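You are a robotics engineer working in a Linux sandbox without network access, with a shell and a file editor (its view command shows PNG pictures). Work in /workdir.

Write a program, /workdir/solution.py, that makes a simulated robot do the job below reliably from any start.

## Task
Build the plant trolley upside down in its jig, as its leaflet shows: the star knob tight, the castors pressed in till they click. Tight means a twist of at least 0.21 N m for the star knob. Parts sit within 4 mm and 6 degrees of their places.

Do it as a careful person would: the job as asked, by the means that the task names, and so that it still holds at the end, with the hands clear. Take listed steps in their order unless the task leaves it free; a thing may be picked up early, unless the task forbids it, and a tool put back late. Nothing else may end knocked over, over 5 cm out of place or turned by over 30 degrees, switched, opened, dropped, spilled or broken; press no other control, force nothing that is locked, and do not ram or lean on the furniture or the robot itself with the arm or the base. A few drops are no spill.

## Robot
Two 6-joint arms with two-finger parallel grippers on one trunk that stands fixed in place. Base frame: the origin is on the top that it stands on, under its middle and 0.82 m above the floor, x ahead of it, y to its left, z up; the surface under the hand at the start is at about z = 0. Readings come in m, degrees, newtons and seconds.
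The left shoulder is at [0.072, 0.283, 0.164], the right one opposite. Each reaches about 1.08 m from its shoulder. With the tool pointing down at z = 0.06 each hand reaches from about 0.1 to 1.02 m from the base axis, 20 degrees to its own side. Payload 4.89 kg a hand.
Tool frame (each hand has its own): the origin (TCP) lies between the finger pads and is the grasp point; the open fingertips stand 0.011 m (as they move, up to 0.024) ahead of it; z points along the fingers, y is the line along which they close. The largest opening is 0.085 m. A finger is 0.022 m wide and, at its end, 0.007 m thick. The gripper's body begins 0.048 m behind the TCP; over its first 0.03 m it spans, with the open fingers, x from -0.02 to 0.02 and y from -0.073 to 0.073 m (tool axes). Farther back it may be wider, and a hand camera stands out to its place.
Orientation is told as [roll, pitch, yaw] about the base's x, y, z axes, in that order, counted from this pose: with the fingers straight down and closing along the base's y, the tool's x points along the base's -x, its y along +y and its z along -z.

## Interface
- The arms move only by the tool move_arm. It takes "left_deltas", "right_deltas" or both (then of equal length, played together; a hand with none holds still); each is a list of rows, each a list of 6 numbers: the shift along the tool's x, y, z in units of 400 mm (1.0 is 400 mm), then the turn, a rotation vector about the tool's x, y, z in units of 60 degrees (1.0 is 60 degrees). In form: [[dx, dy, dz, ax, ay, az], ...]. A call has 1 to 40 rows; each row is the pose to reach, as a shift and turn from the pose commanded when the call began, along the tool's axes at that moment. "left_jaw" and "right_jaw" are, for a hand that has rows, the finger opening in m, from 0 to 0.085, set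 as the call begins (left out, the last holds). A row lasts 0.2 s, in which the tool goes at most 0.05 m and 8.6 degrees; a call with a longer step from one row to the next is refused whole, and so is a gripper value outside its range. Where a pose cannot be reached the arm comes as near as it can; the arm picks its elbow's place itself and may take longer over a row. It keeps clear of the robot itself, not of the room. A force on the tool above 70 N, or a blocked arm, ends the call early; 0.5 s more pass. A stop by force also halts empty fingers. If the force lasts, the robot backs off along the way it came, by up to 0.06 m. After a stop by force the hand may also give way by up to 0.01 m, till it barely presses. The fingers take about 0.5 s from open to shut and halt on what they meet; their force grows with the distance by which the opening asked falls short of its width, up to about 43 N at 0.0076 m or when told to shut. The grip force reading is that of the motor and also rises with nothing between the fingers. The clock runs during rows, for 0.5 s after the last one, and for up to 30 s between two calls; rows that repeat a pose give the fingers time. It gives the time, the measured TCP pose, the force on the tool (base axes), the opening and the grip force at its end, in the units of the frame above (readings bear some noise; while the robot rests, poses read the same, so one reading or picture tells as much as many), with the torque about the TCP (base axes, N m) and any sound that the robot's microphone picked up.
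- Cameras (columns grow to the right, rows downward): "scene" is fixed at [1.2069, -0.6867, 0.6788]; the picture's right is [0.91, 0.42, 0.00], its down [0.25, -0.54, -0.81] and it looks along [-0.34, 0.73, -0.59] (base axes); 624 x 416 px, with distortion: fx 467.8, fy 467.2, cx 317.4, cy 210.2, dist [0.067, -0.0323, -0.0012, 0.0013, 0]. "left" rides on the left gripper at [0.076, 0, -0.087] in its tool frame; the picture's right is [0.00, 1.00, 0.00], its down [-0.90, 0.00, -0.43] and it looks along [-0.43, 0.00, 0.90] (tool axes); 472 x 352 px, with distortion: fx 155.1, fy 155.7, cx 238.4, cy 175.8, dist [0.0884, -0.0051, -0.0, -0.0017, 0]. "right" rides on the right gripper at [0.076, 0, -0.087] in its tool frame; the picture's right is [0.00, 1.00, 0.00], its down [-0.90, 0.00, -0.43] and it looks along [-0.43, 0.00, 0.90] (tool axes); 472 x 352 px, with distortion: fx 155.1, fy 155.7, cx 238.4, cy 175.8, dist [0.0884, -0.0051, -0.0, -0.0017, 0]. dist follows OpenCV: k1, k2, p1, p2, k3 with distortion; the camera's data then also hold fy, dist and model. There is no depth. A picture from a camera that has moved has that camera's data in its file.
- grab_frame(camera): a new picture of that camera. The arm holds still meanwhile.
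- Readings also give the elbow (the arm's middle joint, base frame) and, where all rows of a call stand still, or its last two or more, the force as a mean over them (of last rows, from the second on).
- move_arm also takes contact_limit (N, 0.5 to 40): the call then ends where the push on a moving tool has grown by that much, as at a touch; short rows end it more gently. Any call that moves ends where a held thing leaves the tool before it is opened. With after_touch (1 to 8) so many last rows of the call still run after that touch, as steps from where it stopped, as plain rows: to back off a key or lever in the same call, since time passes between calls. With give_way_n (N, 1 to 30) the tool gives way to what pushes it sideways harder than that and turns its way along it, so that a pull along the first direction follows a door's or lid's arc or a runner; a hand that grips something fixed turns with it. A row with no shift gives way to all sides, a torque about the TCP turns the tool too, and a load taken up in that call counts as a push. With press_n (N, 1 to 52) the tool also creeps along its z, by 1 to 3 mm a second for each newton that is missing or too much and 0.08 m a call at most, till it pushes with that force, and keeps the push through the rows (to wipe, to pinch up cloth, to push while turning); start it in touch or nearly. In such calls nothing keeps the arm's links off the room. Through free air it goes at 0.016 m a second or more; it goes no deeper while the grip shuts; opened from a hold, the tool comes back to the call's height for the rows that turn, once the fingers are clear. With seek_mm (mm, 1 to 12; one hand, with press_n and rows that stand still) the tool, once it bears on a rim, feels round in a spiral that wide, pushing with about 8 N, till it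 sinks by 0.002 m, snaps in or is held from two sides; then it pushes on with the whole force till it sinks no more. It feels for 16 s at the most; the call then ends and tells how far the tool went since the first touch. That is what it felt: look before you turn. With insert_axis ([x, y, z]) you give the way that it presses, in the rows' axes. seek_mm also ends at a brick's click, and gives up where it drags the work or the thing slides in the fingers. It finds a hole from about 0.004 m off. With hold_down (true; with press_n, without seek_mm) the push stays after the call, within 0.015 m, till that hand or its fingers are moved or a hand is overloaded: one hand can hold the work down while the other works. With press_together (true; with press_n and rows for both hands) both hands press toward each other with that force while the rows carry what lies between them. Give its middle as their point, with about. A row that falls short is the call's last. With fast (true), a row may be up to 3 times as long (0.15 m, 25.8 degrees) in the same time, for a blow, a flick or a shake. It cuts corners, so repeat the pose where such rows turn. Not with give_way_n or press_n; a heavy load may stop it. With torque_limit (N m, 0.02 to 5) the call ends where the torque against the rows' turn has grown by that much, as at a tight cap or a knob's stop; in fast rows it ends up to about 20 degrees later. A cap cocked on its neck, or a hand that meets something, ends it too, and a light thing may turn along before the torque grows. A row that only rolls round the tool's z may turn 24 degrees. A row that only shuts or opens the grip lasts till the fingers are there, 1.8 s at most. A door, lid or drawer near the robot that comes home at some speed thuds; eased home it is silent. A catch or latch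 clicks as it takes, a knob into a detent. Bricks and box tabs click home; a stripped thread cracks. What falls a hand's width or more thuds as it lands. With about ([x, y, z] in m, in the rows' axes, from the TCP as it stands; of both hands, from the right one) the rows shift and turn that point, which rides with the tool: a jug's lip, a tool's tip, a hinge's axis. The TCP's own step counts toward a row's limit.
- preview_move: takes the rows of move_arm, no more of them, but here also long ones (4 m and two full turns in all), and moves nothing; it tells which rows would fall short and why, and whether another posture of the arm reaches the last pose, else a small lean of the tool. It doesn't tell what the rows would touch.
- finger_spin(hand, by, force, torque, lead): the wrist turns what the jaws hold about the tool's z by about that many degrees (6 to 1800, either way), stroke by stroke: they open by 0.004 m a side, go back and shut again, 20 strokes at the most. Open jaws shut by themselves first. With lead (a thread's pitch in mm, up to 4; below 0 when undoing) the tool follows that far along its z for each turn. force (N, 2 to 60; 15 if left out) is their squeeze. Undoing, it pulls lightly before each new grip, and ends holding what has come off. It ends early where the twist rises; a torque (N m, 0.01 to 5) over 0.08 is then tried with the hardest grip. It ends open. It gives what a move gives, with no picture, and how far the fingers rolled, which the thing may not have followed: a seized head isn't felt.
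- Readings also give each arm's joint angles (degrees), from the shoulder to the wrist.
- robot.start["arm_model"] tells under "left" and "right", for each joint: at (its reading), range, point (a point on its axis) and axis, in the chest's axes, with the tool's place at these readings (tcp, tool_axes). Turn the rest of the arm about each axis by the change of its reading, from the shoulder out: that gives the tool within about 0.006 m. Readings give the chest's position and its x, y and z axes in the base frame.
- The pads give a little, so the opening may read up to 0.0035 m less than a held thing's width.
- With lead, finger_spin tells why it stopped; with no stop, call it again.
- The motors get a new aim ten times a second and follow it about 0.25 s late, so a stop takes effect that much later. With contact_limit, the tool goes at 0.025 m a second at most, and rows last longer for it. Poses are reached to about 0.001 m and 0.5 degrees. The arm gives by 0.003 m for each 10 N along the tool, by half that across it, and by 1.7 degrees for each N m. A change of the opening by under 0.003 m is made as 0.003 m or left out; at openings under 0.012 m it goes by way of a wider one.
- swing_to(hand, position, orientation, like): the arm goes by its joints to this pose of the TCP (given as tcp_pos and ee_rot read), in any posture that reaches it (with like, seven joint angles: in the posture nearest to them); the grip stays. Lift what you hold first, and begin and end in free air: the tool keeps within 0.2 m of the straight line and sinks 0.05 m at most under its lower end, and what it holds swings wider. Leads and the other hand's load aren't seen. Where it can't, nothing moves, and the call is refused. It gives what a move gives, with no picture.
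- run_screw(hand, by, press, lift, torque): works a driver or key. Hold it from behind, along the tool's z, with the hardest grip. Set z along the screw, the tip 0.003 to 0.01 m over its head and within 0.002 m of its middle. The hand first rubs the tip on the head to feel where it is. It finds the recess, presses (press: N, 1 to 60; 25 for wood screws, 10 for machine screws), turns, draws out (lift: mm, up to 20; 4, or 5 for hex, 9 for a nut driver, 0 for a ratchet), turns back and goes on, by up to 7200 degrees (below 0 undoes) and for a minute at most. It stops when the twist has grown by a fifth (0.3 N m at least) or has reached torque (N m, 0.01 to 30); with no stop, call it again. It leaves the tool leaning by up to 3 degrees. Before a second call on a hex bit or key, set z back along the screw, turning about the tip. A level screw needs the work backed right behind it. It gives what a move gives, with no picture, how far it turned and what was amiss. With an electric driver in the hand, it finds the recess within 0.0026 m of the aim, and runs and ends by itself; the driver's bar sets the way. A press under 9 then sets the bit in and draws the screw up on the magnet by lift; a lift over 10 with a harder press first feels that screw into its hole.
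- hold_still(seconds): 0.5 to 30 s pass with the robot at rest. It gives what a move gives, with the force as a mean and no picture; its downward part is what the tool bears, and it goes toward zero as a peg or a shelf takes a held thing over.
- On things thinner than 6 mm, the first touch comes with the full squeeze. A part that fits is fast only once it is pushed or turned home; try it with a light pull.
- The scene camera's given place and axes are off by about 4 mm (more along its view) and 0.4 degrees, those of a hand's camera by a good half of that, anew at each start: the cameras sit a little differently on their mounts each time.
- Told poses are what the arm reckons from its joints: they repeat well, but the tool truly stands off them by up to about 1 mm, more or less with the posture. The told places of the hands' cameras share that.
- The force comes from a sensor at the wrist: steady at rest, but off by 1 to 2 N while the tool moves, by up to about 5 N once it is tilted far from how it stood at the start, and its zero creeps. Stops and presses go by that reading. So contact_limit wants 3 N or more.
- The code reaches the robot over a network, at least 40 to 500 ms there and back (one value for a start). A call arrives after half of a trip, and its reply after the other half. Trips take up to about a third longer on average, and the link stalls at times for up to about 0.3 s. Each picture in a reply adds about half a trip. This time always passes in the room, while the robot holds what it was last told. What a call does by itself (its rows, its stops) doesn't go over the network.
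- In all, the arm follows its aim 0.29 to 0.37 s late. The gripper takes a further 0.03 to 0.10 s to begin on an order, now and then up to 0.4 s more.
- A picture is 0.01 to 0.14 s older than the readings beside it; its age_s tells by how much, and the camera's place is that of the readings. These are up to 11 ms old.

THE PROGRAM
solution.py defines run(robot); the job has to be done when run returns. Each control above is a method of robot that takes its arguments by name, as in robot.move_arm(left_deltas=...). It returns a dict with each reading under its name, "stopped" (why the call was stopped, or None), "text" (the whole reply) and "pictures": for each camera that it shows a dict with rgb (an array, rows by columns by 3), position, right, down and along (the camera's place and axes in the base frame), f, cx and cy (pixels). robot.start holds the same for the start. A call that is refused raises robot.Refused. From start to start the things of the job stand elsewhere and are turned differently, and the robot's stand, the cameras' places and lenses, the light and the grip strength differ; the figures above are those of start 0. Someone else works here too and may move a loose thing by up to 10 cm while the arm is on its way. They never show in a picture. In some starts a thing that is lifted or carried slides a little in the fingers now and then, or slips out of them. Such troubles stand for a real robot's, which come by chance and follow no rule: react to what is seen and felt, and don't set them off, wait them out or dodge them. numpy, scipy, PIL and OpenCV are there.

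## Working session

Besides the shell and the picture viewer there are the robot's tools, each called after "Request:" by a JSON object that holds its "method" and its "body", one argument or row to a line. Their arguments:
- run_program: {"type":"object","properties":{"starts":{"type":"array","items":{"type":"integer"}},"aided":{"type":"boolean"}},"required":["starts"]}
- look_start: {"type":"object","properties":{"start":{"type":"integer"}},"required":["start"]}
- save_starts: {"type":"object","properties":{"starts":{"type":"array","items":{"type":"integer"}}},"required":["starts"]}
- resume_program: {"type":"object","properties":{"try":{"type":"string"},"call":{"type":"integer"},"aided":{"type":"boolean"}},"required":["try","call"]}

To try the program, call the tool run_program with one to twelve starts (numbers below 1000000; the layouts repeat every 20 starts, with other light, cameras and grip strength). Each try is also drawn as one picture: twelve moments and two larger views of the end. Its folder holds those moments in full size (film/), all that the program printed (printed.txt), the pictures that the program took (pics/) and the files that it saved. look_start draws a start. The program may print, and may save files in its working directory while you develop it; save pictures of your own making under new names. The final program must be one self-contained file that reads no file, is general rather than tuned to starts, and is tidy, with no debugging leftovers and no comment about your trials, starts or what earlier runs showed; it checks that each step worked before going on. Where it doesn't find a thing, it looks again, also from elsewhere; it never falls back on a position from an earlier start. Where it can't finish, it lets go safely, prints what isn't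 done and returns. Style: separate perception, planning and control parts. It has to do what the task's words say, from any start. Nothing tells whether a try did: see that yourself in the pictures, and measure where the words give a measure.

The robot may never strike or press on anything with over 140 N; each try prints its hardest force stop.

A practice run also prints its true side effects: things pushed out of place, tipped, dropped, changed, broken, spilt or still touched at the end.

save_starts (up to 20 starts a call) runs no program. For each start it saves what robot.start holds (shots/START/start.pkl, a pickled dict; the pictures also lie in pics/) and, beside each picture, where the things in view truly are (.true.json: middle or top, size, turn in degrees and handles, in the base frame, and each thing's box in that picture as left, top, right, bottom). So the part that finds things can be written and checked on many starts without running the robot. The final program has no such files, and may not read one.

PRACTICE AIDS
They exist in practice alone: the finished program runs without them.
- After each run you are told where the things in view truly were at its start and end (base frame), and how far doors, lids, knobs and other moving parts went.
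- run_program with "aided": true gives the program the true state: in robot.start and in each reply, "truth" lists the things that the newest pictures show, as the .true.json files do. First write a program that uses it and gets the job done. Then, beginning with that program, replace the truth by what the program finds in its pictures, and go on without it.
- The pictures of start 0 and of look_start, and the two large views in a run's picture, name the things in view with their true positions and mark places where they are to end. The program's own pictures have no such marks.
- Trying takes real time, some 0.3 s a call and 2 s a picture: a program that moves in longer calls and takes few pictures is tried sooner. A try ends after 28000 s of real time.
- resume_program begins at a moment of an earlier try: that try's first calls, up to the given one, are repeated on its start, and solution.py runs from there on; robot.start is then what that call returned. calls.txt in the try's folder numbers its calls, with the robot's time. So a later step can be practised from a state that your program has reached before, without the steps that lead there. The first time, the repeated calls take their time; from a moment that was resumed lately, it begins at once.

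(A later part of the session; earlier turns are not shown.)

View /tmp/m.png

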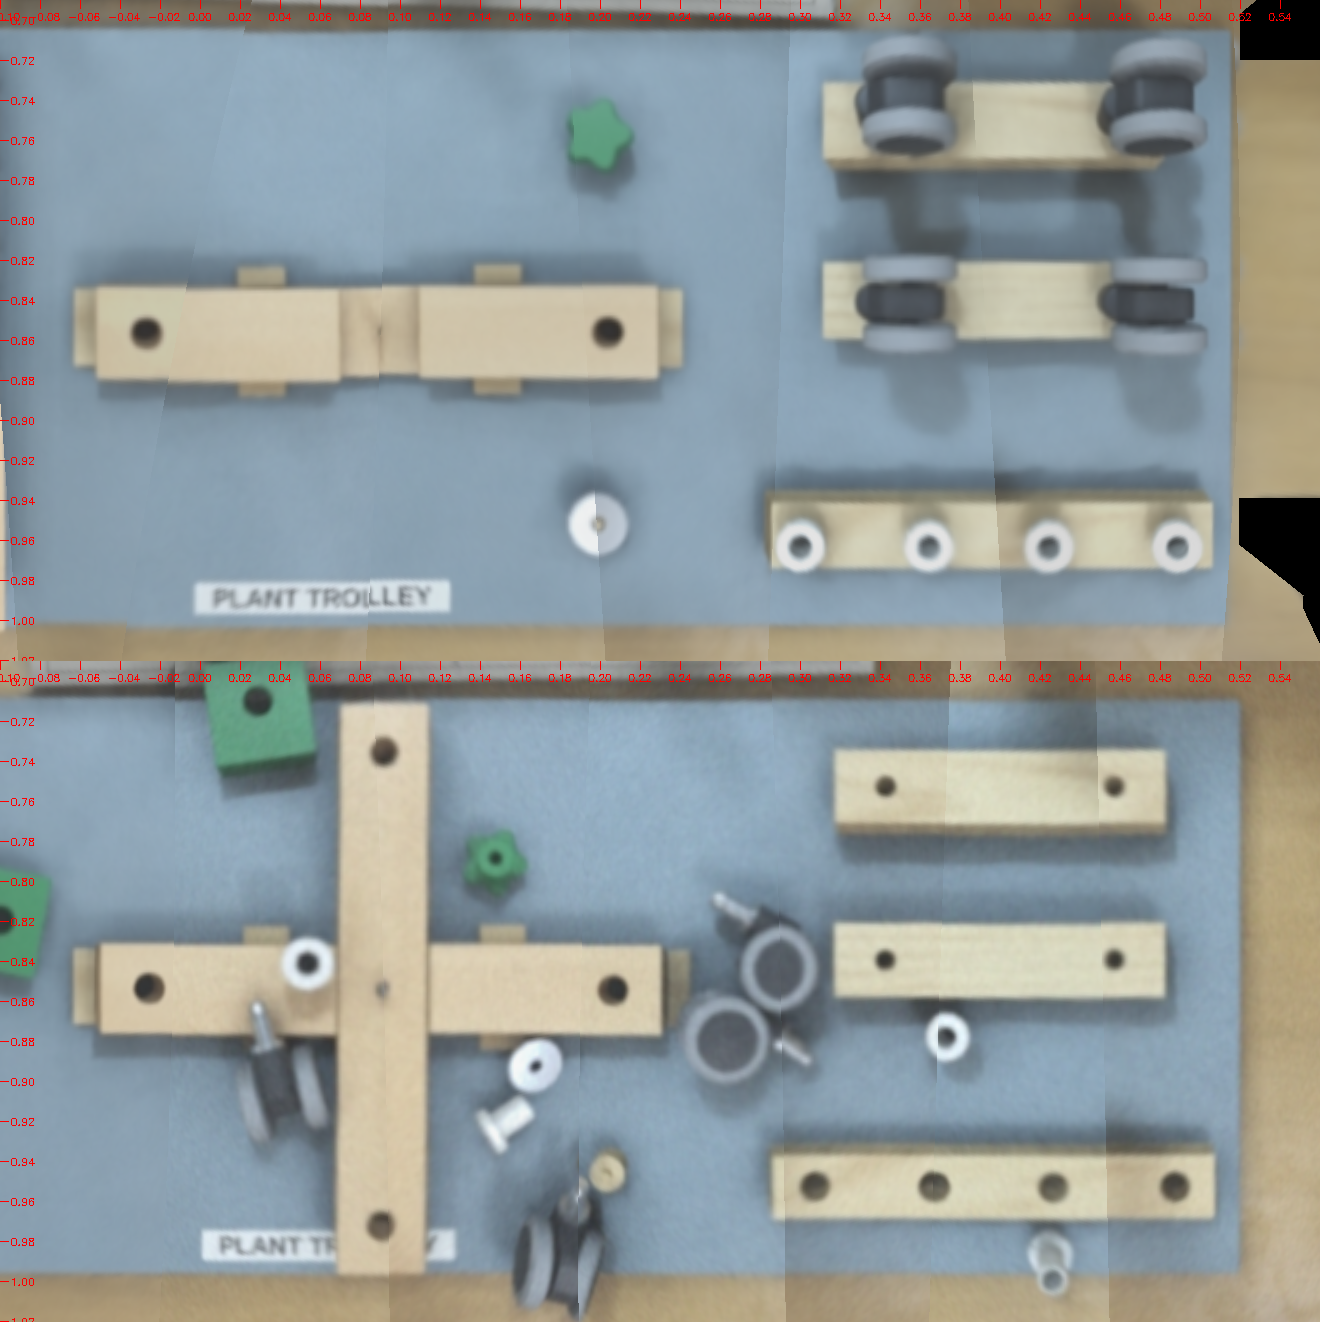

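```bash
cd /workdir && ls && wc -l src/*.py && cat build.sh && cat src/0_head.py
```

```text
__pycache__
build.sh
dev
pics
runs
shots
solution.py
src
start0
  397 src/0_head.py
  481 src/1_perception.py
  240 src/2_planning.py
  123 src/3_control.py
  300 src/4_job.py
 1541 total
#!/bin/bash
# ./build.sh [tail files...]
cd /workdir; cat src/[0-9]_*.py "$@" > solution.py; python3 -m py_compile solution.py && wc -l solution.py
"""Builds the plant trolley upside down in its jig.

The file has five parts: geometry, the kit's shapes, perception, planning and control.
The job at its end strings them together. Lengths are in m, angles in degrees, forces in N,
and a pose is a 4 x 4 matrix in the robot's base frame.
"""
import copy
import functools
import itertools
from dataclasses import dataclass, field, replace

import cv2
import numpy as np
from scipy.optimize import least_squares
from scipy.spatial import ConvexHull, KDTree
from scipy.spatial.transform import Rotation


# ======================================================================================
# Geometry
# ======================================================================================

UP = np.array([0.0, 0.0, 1.0])
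FINGERS_DOWN = np.diag([-1.0, 1.0, -1.0, 1.0])
inverse = np.linalg.inv
length = np.linalg.norm


def frame(x=0.0, y=0.0, z=0.0, yaw=0.0, pitch=0.0, roll=0.0):
    pose = np.eye(4)
    pose[:3, :3] = Rotation.from_euler('xyz', [roll, pitch, yaw], degrees=True).as_matrix()
    pose[:3, 3] = x, y, z
    return pose


def place(pose):
    return pose[..., :3, 3]


def heading(pose):
    return np.degrees(np.arctan2(pose[1, 0], pose[0, 0]))


def tilt(pose):
    return np.degrees(np.arccos(np.clip(pose[2, 2], -1, 1)))


def levelled(pose):
    return frame(*place(pose), yaw=heading(pose))


def shifted(pose, shift):
    moved = pose.copy()
    moved[..., :3, 3] += shift
    return moved


def twisted(pose, twist):
    """The pose moved by a shift and a rotation vector along its own axes; for many twists, many poses."""
    twist = np.asarray(twist, float)
    step = np.tile(np.eye(4), twist.shape[:-1] + (1, 1))
    step[..., :3, :3] = Rotation.from_rotvec(twist[..., 3:]).as_matrix()
    step[..., :3, 3] = twist[..., :3]
    return pose @ step


def turned(pose, turns):
    return pose @ np.array([frame(yaw=turn) for turn in turns])


def twist_between(first, second):
    step = inverse(first) @ second
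    return np.r_[place(step), Rotation.from_matrix(step[:3, :3]).as_rotvec()]


def carried(pose, points):
    """Points given in a pose's own axes, in the axes of its parent."""
    return np.asarray(points) @ np.swapaxes(pose[..., :3, :3], -1, -2) + place(pose)[..., None, :]


def unit(vectors):
    return vectors / np.maximum(length(vectors, axis=-1, keepdims=True), 1e-12)


def wrapped(angle):
    return (angle + 180) % 360 - 180


def circle(radius, z=0.0, x=0.0, y=0.0, count=32):
    angles = np.linspace(0, 2 * np.pi, count, endpoint=False)
    return np.c_[x + radius * np.cos(angles), y + radius * np.sin(angles), np.full(count, z)]


def cylinder(radius, low, high, x=0.0, y=0.0):
    return np.vstack([circle(radius, low, x, y), circle(radius, high, x, y)])


def cuboid(low, high):
    return np.array(list(itertools.product(*zip(low, high))), float)


def crosses(points, eye, planes, grow=0.0, nearest=0.0):
    """Which lines of sight from points to an eye pass through a convex solid."""
    outside = points @ planes[:, :3].T + planes[:, 3] - grow
    rate = (eye - points) @ planes[:, :3].T
    at = -outside / np.where(np.abs(rate) < 1e-12, 1e-12, rate)
    enters = np.where(rate < -1e-12, at, -np.inf).max(axis=1)
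    leaves = np.where(rate >= -1e-12, at, np.inf).min(axis=1)
    return np.maximum(enters, nearest) < np.minimum(leaves, 1.0)


def all_round(count):
    """Directions spread evenly over a sphere."""
    z, angles = np.linspace(-1, 1, count), np.arange(count) * np.pi * (3 - np.sqrt(5))
    return np.c_[np.sqrt(1 - z * z) * np.cos(angles), np.sqrt(1 - z * z) * np.sin(angles), z]


@dataclass
class Box:
    pose: np.ndarray
    half: np.ndarray

    @staticmethod
    def around(pose, low, high):
        low, high = np.array(low), np.array(high)
        return Box(pose @ frame(*(low + high) / 2), (high - low) / 2)

    def distance(self, points):
        beyond = np.abs((points - place(self.pose)) @ self.pose[:3, :3]) - self.half
        return length(np.maximum(beyond, 0), axis=-1) + np.minimum(beyond.max(axis=-1), 0)


# ======================================================================================
# The kit and the gripper
# ======================================================================================

# Colour directions in which a shape stands out from what surrounds it.
GREENER = (-0.5, 1.0, -0.5)
REDDER = (0.9, 0.2, -0.4)
BLUER = (-0.7, 0.0, 0.7)
LIGHTER = (0.58, 0.58, 0.58)
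DARKER = (-0.58, -0.58, -0.58)
ANY = (0.0, 0.0, 0.0)


class Piece:
    """A convex solid or a flat mark of a part: its stuff, and the contrast that its outline shows."""

    def __init__(self, cloud, stuff=None, contrast=None, hole=False):
        self.cloud, self.stuff, self.contrast, self.hole = np.asarray(cloud, float), stuff, contrast, hole
        _, extents, axes = np.linalg.svd(self.cloud - self.cloud[0], full_matrices=False)
        self.solid, self.normal = extents[2] > 1e-6, axes[2]
        self.planes = np.unique(ConvexHull(self.cloud).equations.round(7), axis=0) if self.solid else None


def surface_points(pieces, count=4000):
    """Points spread over the outside of a part's solids, with their normals and the stuff at each."""
    solids = [piece for piece in pieces if piece.solid]
    hulls = [ConvexHull(piece.cloud) for piece in solids]
    corners = np.vstack([hull.points[hull.simplices] for hull in hulls])
    areas = length(np.cross(corners[:, 1] - corners[:, 0], corners[:, 2] - corners[:, 0]), axis=1)
    faces = np.searchsorted(np.cumsum(areas), (np.arange(count) + 0.5) / count * areas.sum())
    points = np.einsum('ij,ijk->ik', np.random.default_rng(0).dirichlet(np.ones(3), count), corners[faces])
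    normals = np.vstack([hull.equations[:, :3] for hull in hulls])[faces]
    stuffs = np.concatenate([[piece.stuff] * hull.nsimplex for piece, hull in zip(solids, hulls)])[faces]
    bare = np.all([((points + 1e-4 * normals) @ piece.planes[:, :3].T + piece.planes[:, 3]).max(axis=1) > 0
                   for piece in solids], axis=0)
    return points[bare], normals[bare], stuffs[bare]


class Appearance:
    """A few points of a part's surface, and how much area each of them shows to an eye in any direction."""

    DIRECTIONS = all_round(400)

    def __init__(self, pieces, count=260):
        points, normals, stuffs = surface_points(pieces)
        chosen, gaps = [], np.full(len(points), np.inf)
        for _ in range(count):
            chosen.append(gaps.argmax())
            gaps = np.minimum(gaps, length(points - points[chosen[-1]], axis=1))
        shares = np.bincount(KDTree(points[chosen]).query(points)[1], minlength=count) / len(points)
        self.points, self.stuffs, normals = points[chosen], stuffs[chosen], normals[chosen]
        self.areas = 4 * shares * np.maximum(self.DIRECTIONS @ normals.T, 0)
        for piece in pieces:
            if piece.solid:
                self.areas *= [~crosses(self.points + 0.0005 * normals, eye, piece.planes) for eye in self.DIRECTIONS]
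            elif piece.hole:
                away = self.points - piece.cloud.mean(axis=0)
                self.areas[:, (length(away, axis=1) < np.ptp(piece.cloud[:, 0]) / 2) & (np.abs(away[:, 2]) < 1e-4)] *= -1


@dataclass(eq=False)
class Kind:
    """A kind of part. Its origin lies on its axis, and z points up when it is fitted."""
    name: str
    pieces: list
    turns: tuple = (0,)         # turns about z that leave it the same
    count: int = 1
    stands: float = 0.0         # height of the origin over the board as the kit is laid out
    patches: tuple = ()         # what gives it away: a stuff, how large a patch of it shows, and at what z
    width: float = 0.0          # between the finger pads, which close along its y
    grasps: tuple = ()          # where the fingers may end: along x, and their lowest corner's depth under the origin
    bite: float = 1.0           # how far over that corner the pads may first meet it
    droop: float = 0.0          # how far it leans as it is laid out
    travel: float = 0.0         # from first meeting its seat to sitting in it
    low: np.ndarray = field(init=False)
    high: np.ndarray = field(init=False)

    def __post_init__(self):
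        cloud = np.vstack([piece.cloud for piece in self.pieces])
        self.low, self.high = cloud.min(axis=0), cloud.max(axis=0)

    @property
    def middle(self):
        return (self.low + self.high) / 2

    def appearance(self):
        return Appearance(self.pieces)

    def whole(self):
        """The same kind, known by all its edges and not just those that show best when it is upright."""
        return replace(self, pieces=[Piece(piece.cloud, piece.stuff, piece.contrast or ANY, piece.hole) for piece in self.pieces])

    @property
    def overlap(self):
        """How far the fingers reach down past its top."""
        return self.high[2] + max(depth for _, depth in self.grasps)


ROUND = tuple(range(0, 360, 15))
BOARD_THICKNESS = 0.012
BEAM_HEIGHT = 0.024
BOLT_HEIGHT = 0.011             # over the beams' top
HOLE_PITCH = 0.115              # from the bolt to each castor hole
HOLE_RADIUS = 0.0077
LEAFLET_SLOPE = 59.0
BOARD_COLOUR = (140, 163, 180)


def slab(low, high, stuff, contrast):
    """A block, known by its top face."""
    block = cuboid(low, high)
    return [Piece(block, stuff), Piece(block[block[:, 2] == high[2]], stuff, contrast)]


def beam_pieces():
    holes = [Piece(circle(HOLE_RADIUS, x=x), 'wood', LIGHTER, hole=True) for x in (-HOLE_PITCH, HOLE_PITCH)]
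    return holes + slab((-0.14, -0.022, -BEAM_HEIGHT), (0.14, 0.022, 0), 'wood', REDDER)


def washer_pieces():
    hole = [Piece(circle(0.0035, z), 'steel', ANY, hole=True) for z in (0, -0.003)]
    return hole + [Piece(cylinder(0.015, -0.003, 0), 'steel'), Piece(circle(0.015), 'steel', ANY)]


def knob_pieces():
    lobes = [cylinder(0.0048, -0.009, 0, x, y) for y, x, _ in circle(0.0124, count=5)]
    core = [cylinder(0.0132, -0.009, 0), cylinder(0.008, -0.021, -0.009)]
    return [Piece(cloud, 'green', GREENER) for cloud in lobes + core] + [Piece(circle(0.003, -0.021), 'green', GREENER, hole=True)]


def guard_pieces():
    top = cuboid((-0.022, -0.0255, -0.003), (0.0295, 0.0255, 0))
    sides = [cuboid((-0.022, 0.0225, -0.018), (0.0295, 0.0255, -0.003)) * (1, side, 1) for side in (1, -1)]
    end = cuboid((0.0255, -0.0225, -0.018), (0.0295, 0.0225, -0.003))
    return ([Piece(cloud, 'green') for cloud in [top, end] + sides] + [Piece(top[top[:, 2] == 0], 'green', GREENER)]
            + [Piece(circle(HOLE_RADIUS, z), 'green', GREENER, hole=True) for z in (0, -0.003)])


def socket_pieces():
    bore = [Piece(circle(0.0047, z), 'white', ANY, hole=True) for z in (0, -0.026)]
    return bore + [Piece(cylinder(0.011, -0.006, 0), 'white'), Piece(cylinder(0.007, -0.026, -0.006), 'white'),
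                   Piece(circle(0.011), 'white', ANY)]


def castor_pieces():
    tyre = np.vstack([cylinder(0.020, 0.0112, 0.0177), cylinder(0.0193, 0.0105, 0.0184)])
    pieces = [Piece(cylinder(0.0086, 0.0015, 0.0245), 'dark', DARKER),
              Piece(cuboid((0, -0.0072, 0.012), (0.0285, 0.0072, 0.032)), 'dark', DARKER),
              Piece(cylinder(0.0085, 0, 0.0015), 'steel'),
              Piece(np.vstack([cylinder(0.0036, -0.018, 0), circle(0.002, -0.020)]), 'steel')]
    for side in (frame(x=0.015, z=0.0263, roll=roll) for roll in (90, -90)):
        pieces += [Piece(carried(side, tyre), 'tyre', ANY), Piece(carried(side, cylinder(0.0143, 0.018, 0.019)), 'dark'),
                   Piece(carried(side, circle(0.0143, 0.019)), 'dark', DARKER)]
    return pieces


BOARD = Kind('board', slab((-0.155, -0.43, -BOARD_THICKNESS), (0.155, 0.43, 0), None, BLUER))
LEAFLET = Kind('leaflet', slab((-0.309, -0.21, -0.003), (0, 0.21, 0), None, ANY))
HOLE = Kind('hole', [Piece(circle(HOLE_RADIUS), None, LIGHTER, hole=True)], ROUND,
            stands=BEAM_HEIGHT, patches=(('shade', 0.015, 0),))
STUDDED_BEAM = Kind('studded beam', beam_pieces(), (0, 180), stands=BEAM_HEIGHT)
CROSS_BEAM = Kind('cross beam', beam_pieces() + [Piece(circle(0.004), 'wood', LIGHTER, hole=True)], (0, 180), stands=BEAM_HEIGHT,
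                  width=0.044, grasps=((-0.047, 0.019), (0.047, 0.019)), travel=BEAM_HEIGHT)
WASHER = Kind('washer', washer_pieces(), ROUND,
              stands=0.015, patches=(('steel', 0.03, 0),),
              width=0.030, grasps=((0, 0.0058),), bite=0.0028, travel=BOLT_HEIGHT)
KNOB = Kind('star knob', knob_pieces(), tuple(range(0, 360, 72)),
            stands=0.021, patches=(('green', 0.032, -0.005),), width=0.033, grasps=((0, 0.012),), travel=0.008)
GUARD = Kind('end guard', guard_pieces(), count=4,
             stands=0.018, patches=(('green', 0.06, -0.008),),
             width=0.051, grasps=((0.003, 0.012), (-0.006, 0.011), (-0.011, 0.009)), bite=0.005, travel=0.015)
SOCKET = Kind('socket', socket_pieces(), ROUND, count=4,
              stands=0.028, patches=(('shade', 0.01, -0.002), ('white', 0.026, -0.004)),
              width=0.022, grasps=((0, 0.0075),), bite=0.0025, travel=0.020)
CASTOR = Kind('castor', castor_pieces(), count=4, stands=0.0235, patches=(('dark', 0.04, 0.024),),
              width=0.038, grasps=((0.009, -0.014),), droop=2.0, travel=0.020)
LOOSE_KINDS = (CROSS_BEAM, WASHER, KNOB, GUARD, SOCKET, CASTOR)

PAD_WIDTH = 0.022
FULL_OPENING = 0.085
CAMERA_IN_TOOL = (0.076, 0.0, -0.087)


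def fingertip_reach(opening):
    """How far the fingertips stand ahead of the TCP."""
    return np.interp(opening, [0.022, 0.03, 0.044, 0.055, 0.07, 0.085], [0.0243, 0.0237, 0.0223, 0.0206, 0.0165, 0.011])


def gripper_pieces(opening):
    """The gripper as its camera sees it, in the tool's axes."""
    tip, gap = fingertip_reach(opening), opening / 2
    pad = cuboid((-0.011, gap + 0.001, tip - 0.037), (0.011, gap + 0.008, tip))
    root = cuboid((-0.014, gap, tip - 0.048), (0.014, gap + 0.026, tip - 0.038))
    back = np.vstack([root, cuboid((-0.007, gap + 0.005, tip - 0.012), (0.007, gap + 0.014, tip - 0.011))])
    link = np.vstack([root, cuboid((-0.02, 0.01, -0.07), (0.02, 0.07, -0.06))])
    clouds = [cloud * (1, side, 1) for cloud in (pad, back, link) for side in (1, -1)]
    return [Piece(cloud) for cloud in clouds + [cuboid((-0.022, -0.07, -0.09), (0.022, 0.07, -0.05))]]


@dataclass(eq=False)
class Part:
    kind: Kind
    pose: np.ndarray
    fitted: bool = False
    lost: bool = False

    @property
    def box(self):
        return Box.around(self.pose, self.kind.low, self.kind.high)

    @property
    def bottom(self):
        return min(carried(self.pose, piece.cloud)[:, 2].min() for piece in self.kind.pieces)


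@dataclass(eq=False)
class Seat:
    """Where a part belongs: a pose on the part that carries it."""
    kind: Kind
    base: Part
    offset: np.ndarray

    @property
    def pose(self):
        return self.base.pose @ self.offset


@dataclass
class Load:
    """A part in a gripper, with its pose in the tool's axes."""
    part: Part
    hold: np.ndarray


@dataclass
class World:
    """What is known of the bench."""
    board: Part
    leaflet: Part
    parts: list = field(default_factory=list)
    racks: list = field(default_factory=list)

    @property
    def floor(self):
        return place(self.board.pose)[2]

    def ground(self, points):
        """The height of the board or the table under these points."""
        local = carried(inverse(self.board.pose), points)
        return self.floor - BOARD_THICKNESS * (np.abs(local[..., :2]) > BOARD.high[:2]).any(axis=-1)

    def sunk(self, clouds):
        """How deep each cloud of points reaches into the board or the table."""
        return (self.ground(clouds) - clouds[..., 2]).max(axis=-1)

    def all(self, kind):
        return [part for part in self.parts if part.kind is kind]

    def loose(self, kind):
        return [part for part in self.all(kind) if not part.fitted]

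    def boxes(self, without=None):
        return [part.box for part in self.parts if part is not without] + self.racks + [self.leaflet.box]
```

```bash
cd /workdir && cat src/2_planning.py
```

```text
# ======================================================================================
# Planning
# ======================================================================================

SIDES = ('left', 'right')
LEANS = (0, 4, 8, 12, 16, 20, 23, 25, 27, 30, 33)
LOOK_OFFSET = frame(x=-0.04, z=-0.07)       # from a working pose to one that shows the spot
ROW_SHIFT, ROW_TURN = 0.04, 8.0
FINGER_PLAY = 0.018                         # how much wider than a part the fingers open


class ArmModel:
    """The links of one arm, for telling whether it reaches a pose and where they lie then."""

    def __init__(self, start, side):
        model = start['arm_model'][side]
        chest = np.array(start['chest axes'])
        points = np.array(model['point']) @ chest + start['chest position']
        axes = np.array(model['axis']) @ chest
        self.base = points[0]
        self.upper, self.fore = (length(np.cross(points[b] - points[a], axes[1])) for a, b in ((1, 3), (3, 4)))
        self.offset = (points[5] - points[0]) @ axes[1]
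        self.wrist = abs((points[6] - points[5]) @ axes[5])
        self.tool = abs((np.array(model['tcp']) - model['point'][5]) @ model['axis'][6])
        widest = np.radians(model['range'][3][1])
        self.span = np.sqrt(self.upper ** 2 + self.fore ** 2 - 2 * self.upper * self.fore * np.cos(widest))
        self.most_roll = model['range'][6][1]

    def solve(self, poses):
        """For each pose: reach to spare, bearing, wrist roll, and spheres (x, y, z, radius) around the links."""
        along = poses[:, :3, 2]
        hub = place(poses) - self.tool * along
        out = hub - self.base
        bearing = np.arctan2(out[:, 1], out[:, 0]) - np.arcsin(np.clip(self.offset / length(out[:, :2], axis=1), -1, 1))
        ahead = np.c_[np.cos(bearing), np.sin(bearing), np.zeros(len(poses))]
        across = np.cross(UP, ahead)
        neck = unit(np.cross(along, across))
        knuckle = hub - self.wrist * neck
        wrist = knuckle - self.offset * across
        stretch = length(wrist - self.base, axis=1)
        rise = np.arcsin((wrist - self.base)[:, 2] / stretch) + np.arccos(np.clip(
            (self.upper ** 2 + stretch ** 2 - self.fore ** 2) / (2 * self.upper * stretch), -1, 1))
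        elbow = self.base + self.upper * (np.cos(rise)[:, None] * ahead + np.sin(rise)[:, None] * UP)
        front = -poses[:, :3, 0]
        roll = np.degrees(np.arctan2((np.cross(front, neck) * along).sum(axis=1), (front * neck).sum(axis=1)))
        inward = np.sign(self.offset) * across
        links = [(elbow + 0.02 * inward, elbow + 0.14 * inward, 0.058, 4),
                 (elbow + 0.007 * inward, wrist + 0.007 * inward, 0.039, 18),
                 (wrist, knuckle, 0.041, 6), (knuckle, hub, 0.041, 4), (hub, hub + 0.14 * along, 0.04, 6)]
        spheres = [np.c_[a + (b - a) * share, np.full(len(poses), radius)]
                   for a, b, radius, count in links for share in np.linspace(0, 1, count)]
        return self.span - stretch, np.degrees(bearing), roll, np.stack(spheres, axis=1)


def gripper_spheres(opening):
    tip, gap = fingertip_reach(opening), opening / 2
    finger = [(x, gap + 0.0035, tip - 0.0035, 0.0035) for x in (-0.0075, 0.0, 0.0075)]
    finger += [(x, gap + 0.008, tip - 0.018, 0.008) for x in (-0.004, 0.004)]
    finger += [(0.0, gap + 0.015, tip - 0.038, 0.015), (0.0, 0.053, -0.063, 0.02)]
    return np.vstack([finger, np.array(finger) * (1, -1, 1, 1), (0, 0, -0.085, 0.04), CAMERA_IN_TOOL + (0.025,)])


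def load_spheres(load):
    low, high = load.part.kind.low, load.part.kind.high
    points = list(itertools.product(np.linspace(low[0], high[0], int((high[0] - low[0]) / 0.02) + 2),
                                    (low[1], 0.0, high[1]), (low[2], high[2])))
    return np.c_[carried(load.hold, points), np.zeros(len(points))]


def leaning(yaw, lean=0.0, towards=0.0):
    """A tool pose at the origin, the fingers leaning out of the vertical towards a heading."""
    return frame(yaw=towards, pitch=-lean) @ frame(yaw=yaw - towards) @ FINGERS_DOWN


def grips_on(kind, deepest):
    """Tool poses in a part's axes that put the pads flat on its sides, down to a depth at most."""
    grips = []
    for (spot, depth), lean, way, yaw in itertools.product(kind.grasps, LEANS, (1, -1), (0, 180)):
        if lean or way > 0:
            slope = np.radians(lean)
            aside = max(PAD_WIDTH / 2 - kind.bite / max(np.tan(slope), 1e-6), 0.0) * np.cos(slope)
            tip = frame(spot + way * aside, (kind.low[1] + kind.high[1]) / 2,
                        PAD_WIDTH / 2 * np.sin(slope) - min(depth, deepest))
            grips.append(tip @ leaning(yaw, way * lean) @ frame(z=-fingertip_reach(kind.width)))
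    return np.array(grips)


@dataclass
class Transfer:
    """One hand's way to bring a part somewhere."""
    side: str
    part: Part
    pick_turn: float
    grip: np.ndarray
    seat_turn: float
    cost: float

    @property
    def pick(self):
        return self.part.pose @ frame(yaw=self.pick_turn) @ self.grip


class Planner:
    def __init__(self, start, world):
        self.arms = {side: ArmModel(start, side) for side in SIDES}
        self.world = world

    def margins(self, side, poses, opening, without=None, load=None):
        """For each pose, what is to spare: reach, wrist roll, room for the links and room for the hand."""
        arm = self.arms[side]
        reach, _, roll, links = arm.solve(poses)
        link_room = (self.world.leaflet.box.distance(links[..., :3]) - links[..., 3]).min(axis=1)
        spheres = np.vstack([gripper_spheres(opening)] + ([load_spheres(load)] if load else []))
        centres = carried(poses, spheres[:, :3])
        hand_room = np.full(len(poses), 0.05)
        for box in self.world.boxes(without):
            near = (box.distance(place(poses)) < 0.25) & (reach > -0.01)
            hand_room[near] = np.minimum(hand_room[near], (box.distance(centres[near]) - spheres[:, 3]).min(axis=1))
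        return reach, arm.most_roll - np.abs(roll), link_room, hand_room

    def strain(self, side, poses, opening, without=None):
        """How ill each pose suits the arm; infinite where it can't be taken."""
        reach, roll, link_room, hand_room = self.margins(side, poses, opening, without)
        possible = (reach > 0.002) & (roll > 2) & (link_room > -0.015) & (hand_room > 0)
        tight = sum(weight * np.exp(-np.maximum(margin, -0.02) / scale) for margin, weight, scale in (
            (reach, 3, 0.006), (roll, 3, 3.0), (link_room, 10, 0.011), (hand_room, 2, 0.003)))
        lean = np.degrees(np.arccos(np.clip(-poses[:, 2, 2], -1, 1)))
        return np.where(possible, tight + lean / 20 + 4 * np.maximum(-poses[:, 2, 0], 0), np.inf)

    def work_strain(self, side, poses, part):
        """The same for working on a part at these poses, which takes a look at it first."""
        opening = min(part.kind.width + FINGER_PLAY, FULL_OPENING)
        flat = poses.reshape(-1, 4, 4)
        strain = self.strain(side, shifted(flat, 0.004 * UP), opening, part)
        for stage in (shifted(flat, (part.kind.travel + 0.012) * UP), flat @ LOOK_OFFSET):
            left = np.isfinite(strain)
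            strain[left] += 0.3 * self.strain(side, stage[left], opening, part)
        return strain.reshape(poses.shape[:-2])

    def grips(self, part):
        return grips_on(part.kind, place(part.pose)[2] - self.world.floor - 0.0004)

    def transfer(self, side, part, goal):
        """The easiest way for one hand to bring a part to a pose."""
        kind, grips = part.kind, self.grips(part)
        seat_turns = ROUND if kind is KNOB else kind.turns
        picks = turned(part.pose, kind.turns)[None] @ grips[:, None]
        places = turned(goal, seat_turns)[None] @ grips[:, None]
        rolls = [self.arms[side].solve(poses.reshape(-1, 4, 4))[2].reshape(poses.shape[:2]) for poses in (picks, places)]
        cost = (self.work_strain(side, picks, part)[:, :, None] + self.work_strain(side, places, part)[:, None]
                + np.abs(rolls[0][:, :, None] - rolls[1][:, None]) / 300 + np.abs(rolls[0][:, :, None]) / 600)
        grip, pick, seat = np.unravel_index(cost.argmin(), cost.shape)
        return Transfer(side, part, kind.turns[pick], grips[grip], seat_turns[seat], cost.min())

    def best_transfer(self, parts, goal):
        """The easiest way to bring one of the parts to a pose, or None."""
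        options = [self.transfer(side, part, goal) for side in SIDES for part in parts]
        return min((option for option in options if np.isfinite(option.cost)), key=lambda way: way.cost, default=None)

    def free_spots(self, room, without=None):
        """Points on the board with nothing within a distance."""
        steps = [np.arange(room - half, half - room + 1e-6, 0.025) for half in BOARD.high[:2]]
        spots = carried(self.world.board.pose, list(itertools.product(*steps, [0.0])))
        gaps = np.min([box.distance(spots + 0.01 * UP) for box in self.world.boxes(without)], axis=0)
        return spots[gaps > room]

    def relay(self, parts, goal):
        """A spot where one hand can set down one of the parts for the other to bring it on: (transfer, pose), or None."""
        kind = parts[0].kind
        spots = self.free_spots(0.05) - UP * kind.low[2]
        if not len(spots):
            return None
        stops = np.array([frame(*spot, yaw=yaw) for spot in spots for yaw in range(0, 360 // len(kind.turns), 45)])
        stand_in = Part(kind, stops[0])
        grips = self.grips(stand_in)
        best, choice = np.inf, None
        for first, second in itertools.permutations(SIDES):
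            onward = self.work_strain(second, turned(goal, kind.turns)[None] @ grips[:, None], stand_in).min(axis=1)
            if not np.isfinite(onward).any():
                continue
            easiest = np.argsort(onward)[:4]
            cost = (self.work_strain(second, stops[:, None] @ grips[easiest], stand_in) + onward[easiest]).min(axis=1)
            for stop in [index for index in np.argsort(cost) if np.isfinite(cost[index])][:60]:
                if cost[stop] < best:
                    way = min((self.transfer(first, part, stops[stop]) for part in parts), key=lambda way: way.cost)
                    if cost[stop] + way.cost < best:
                        best, choice = cost[stop] + way.cost, (way, stops[stop])
        return choice

    def viewpoint(self, side, point, distance, yaws):
        """The easiest pose from which a hand's camera looks down on a point: (pose, strain)."""
        bearing = np.degrees(np.arctan2(*(point - self.arms[side].base)[1::-1]))
        poses = np.array([frame(*point) @ leaning(yaw, lean, bearing) @ frame(x=-0.04, z=-distance)
                          for yaw in yaws for lean in LEANS])
        strain = self.strain(side, poses, FULL_OPENING)
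        return poses[strain.argmin()], strain.min()

    def park(self, side):
        """A pose over the board's end, out of the other hand's way."""
        corner = (BOARD.low[0] + 0.06, np.sign(self.arms[side].base[1]) * (BOARD.high[1] - 0.04), 0.19)
        return frame(*carried(self.world.board.pose, [corner])[0]) @ FINGERS_DOWN

    def between(self, side, start, goal):
        """Poses along the straight way to a goal, turning the way round that the wrist allows."""
        ends = np.array([start, goal])
        _, bearing, roll, _ = self.arms[side].solve(ends)
        axis = np.cross(-UP, ends[:, :3, 2])
        leans = unit(axis) * np.arcsin(np.clip(length(axis, axis=1, keepdims=True), 0, 1))
        upright = Rotation.from_rotvec(-leans).as_matrix() @ ends[:, :3, :3] @ FINGERS_DOWN[:3, :3]
        yaws = bearing + roll + wrapped(np.array([heading(turn) for turn in upright]) - bearing - roll)
        turn = np.hypot(yaws[1] - yaws[0], 0.0) + np.degrees(length(leans[1] - leans[0]))
        count = int(np.ceil(max(length(place(goal) - place(start)) / ROW_SHIFT, turn / ROW_TURN, 1e-6)))
        shares = np.arange(1, count + 1)[:, None] / count
        poses = np.array([frame(yaw=yaw) @ FINGERS_DOWN for yaw in yaws[0] + (yaws[1] - yaws[0]) * shares[:, 0]])
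        poses[:, :3, :3] = Rotation.from_rotvec(leans[0] + (leans[1] - leans[0]) * shares).as_matrix() @ poses[:, :3, :3]
        return shifted(poses, place(start) + (place(goal) - place(start)) * shares)

    def route(self, side, start, goal, opening, load=None):
        """Poses that lead to a goal, passing as low as leaves room all round."""
        without = load.part if load else None
        at_ends = [margin.min() for margin in self.margins(side, np.array([start, goal]), opening, without, load)]
        wanted = np.minimum((0.004, 1.0, 0.03, 0.015), np.array(at_ends) - 0.001)
        best, choice = np.inf, None
        for height in np.arange(min(place(start)[2], place(goal)[2]), 0.45, 0.02):
            corners = [start]
            for end in (start, goal):
                if place(end)[2] < height - 0.005:
                    corners.append(end @ frame(z=(height - place(end)[2]) / end[2, 2]))
            legs = [self.between(side, a, b) for a, b in zip(corners, corners[1:] + [goal])]
            poses = np.concatenate([np.concatenate([leg, leg[-1:]]) for leg in legs])[:-1]
            fine = np.concatenate([poses, shifted(poses, (place(np.concatenate([[start], poses[:-1]])) - place(poses)) / 2)])
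            least = np.array([margin.min() for margin in self.margins(side, fine, opening, without, load)])
            lack = np.maximum(wanted - least, 0) @ (3.0, 0.001, 1.0, 2.0)
            if lack < best - 0.001:
                best, choice = lack, poses
            if best < 0.001:
                break
        return choice
```

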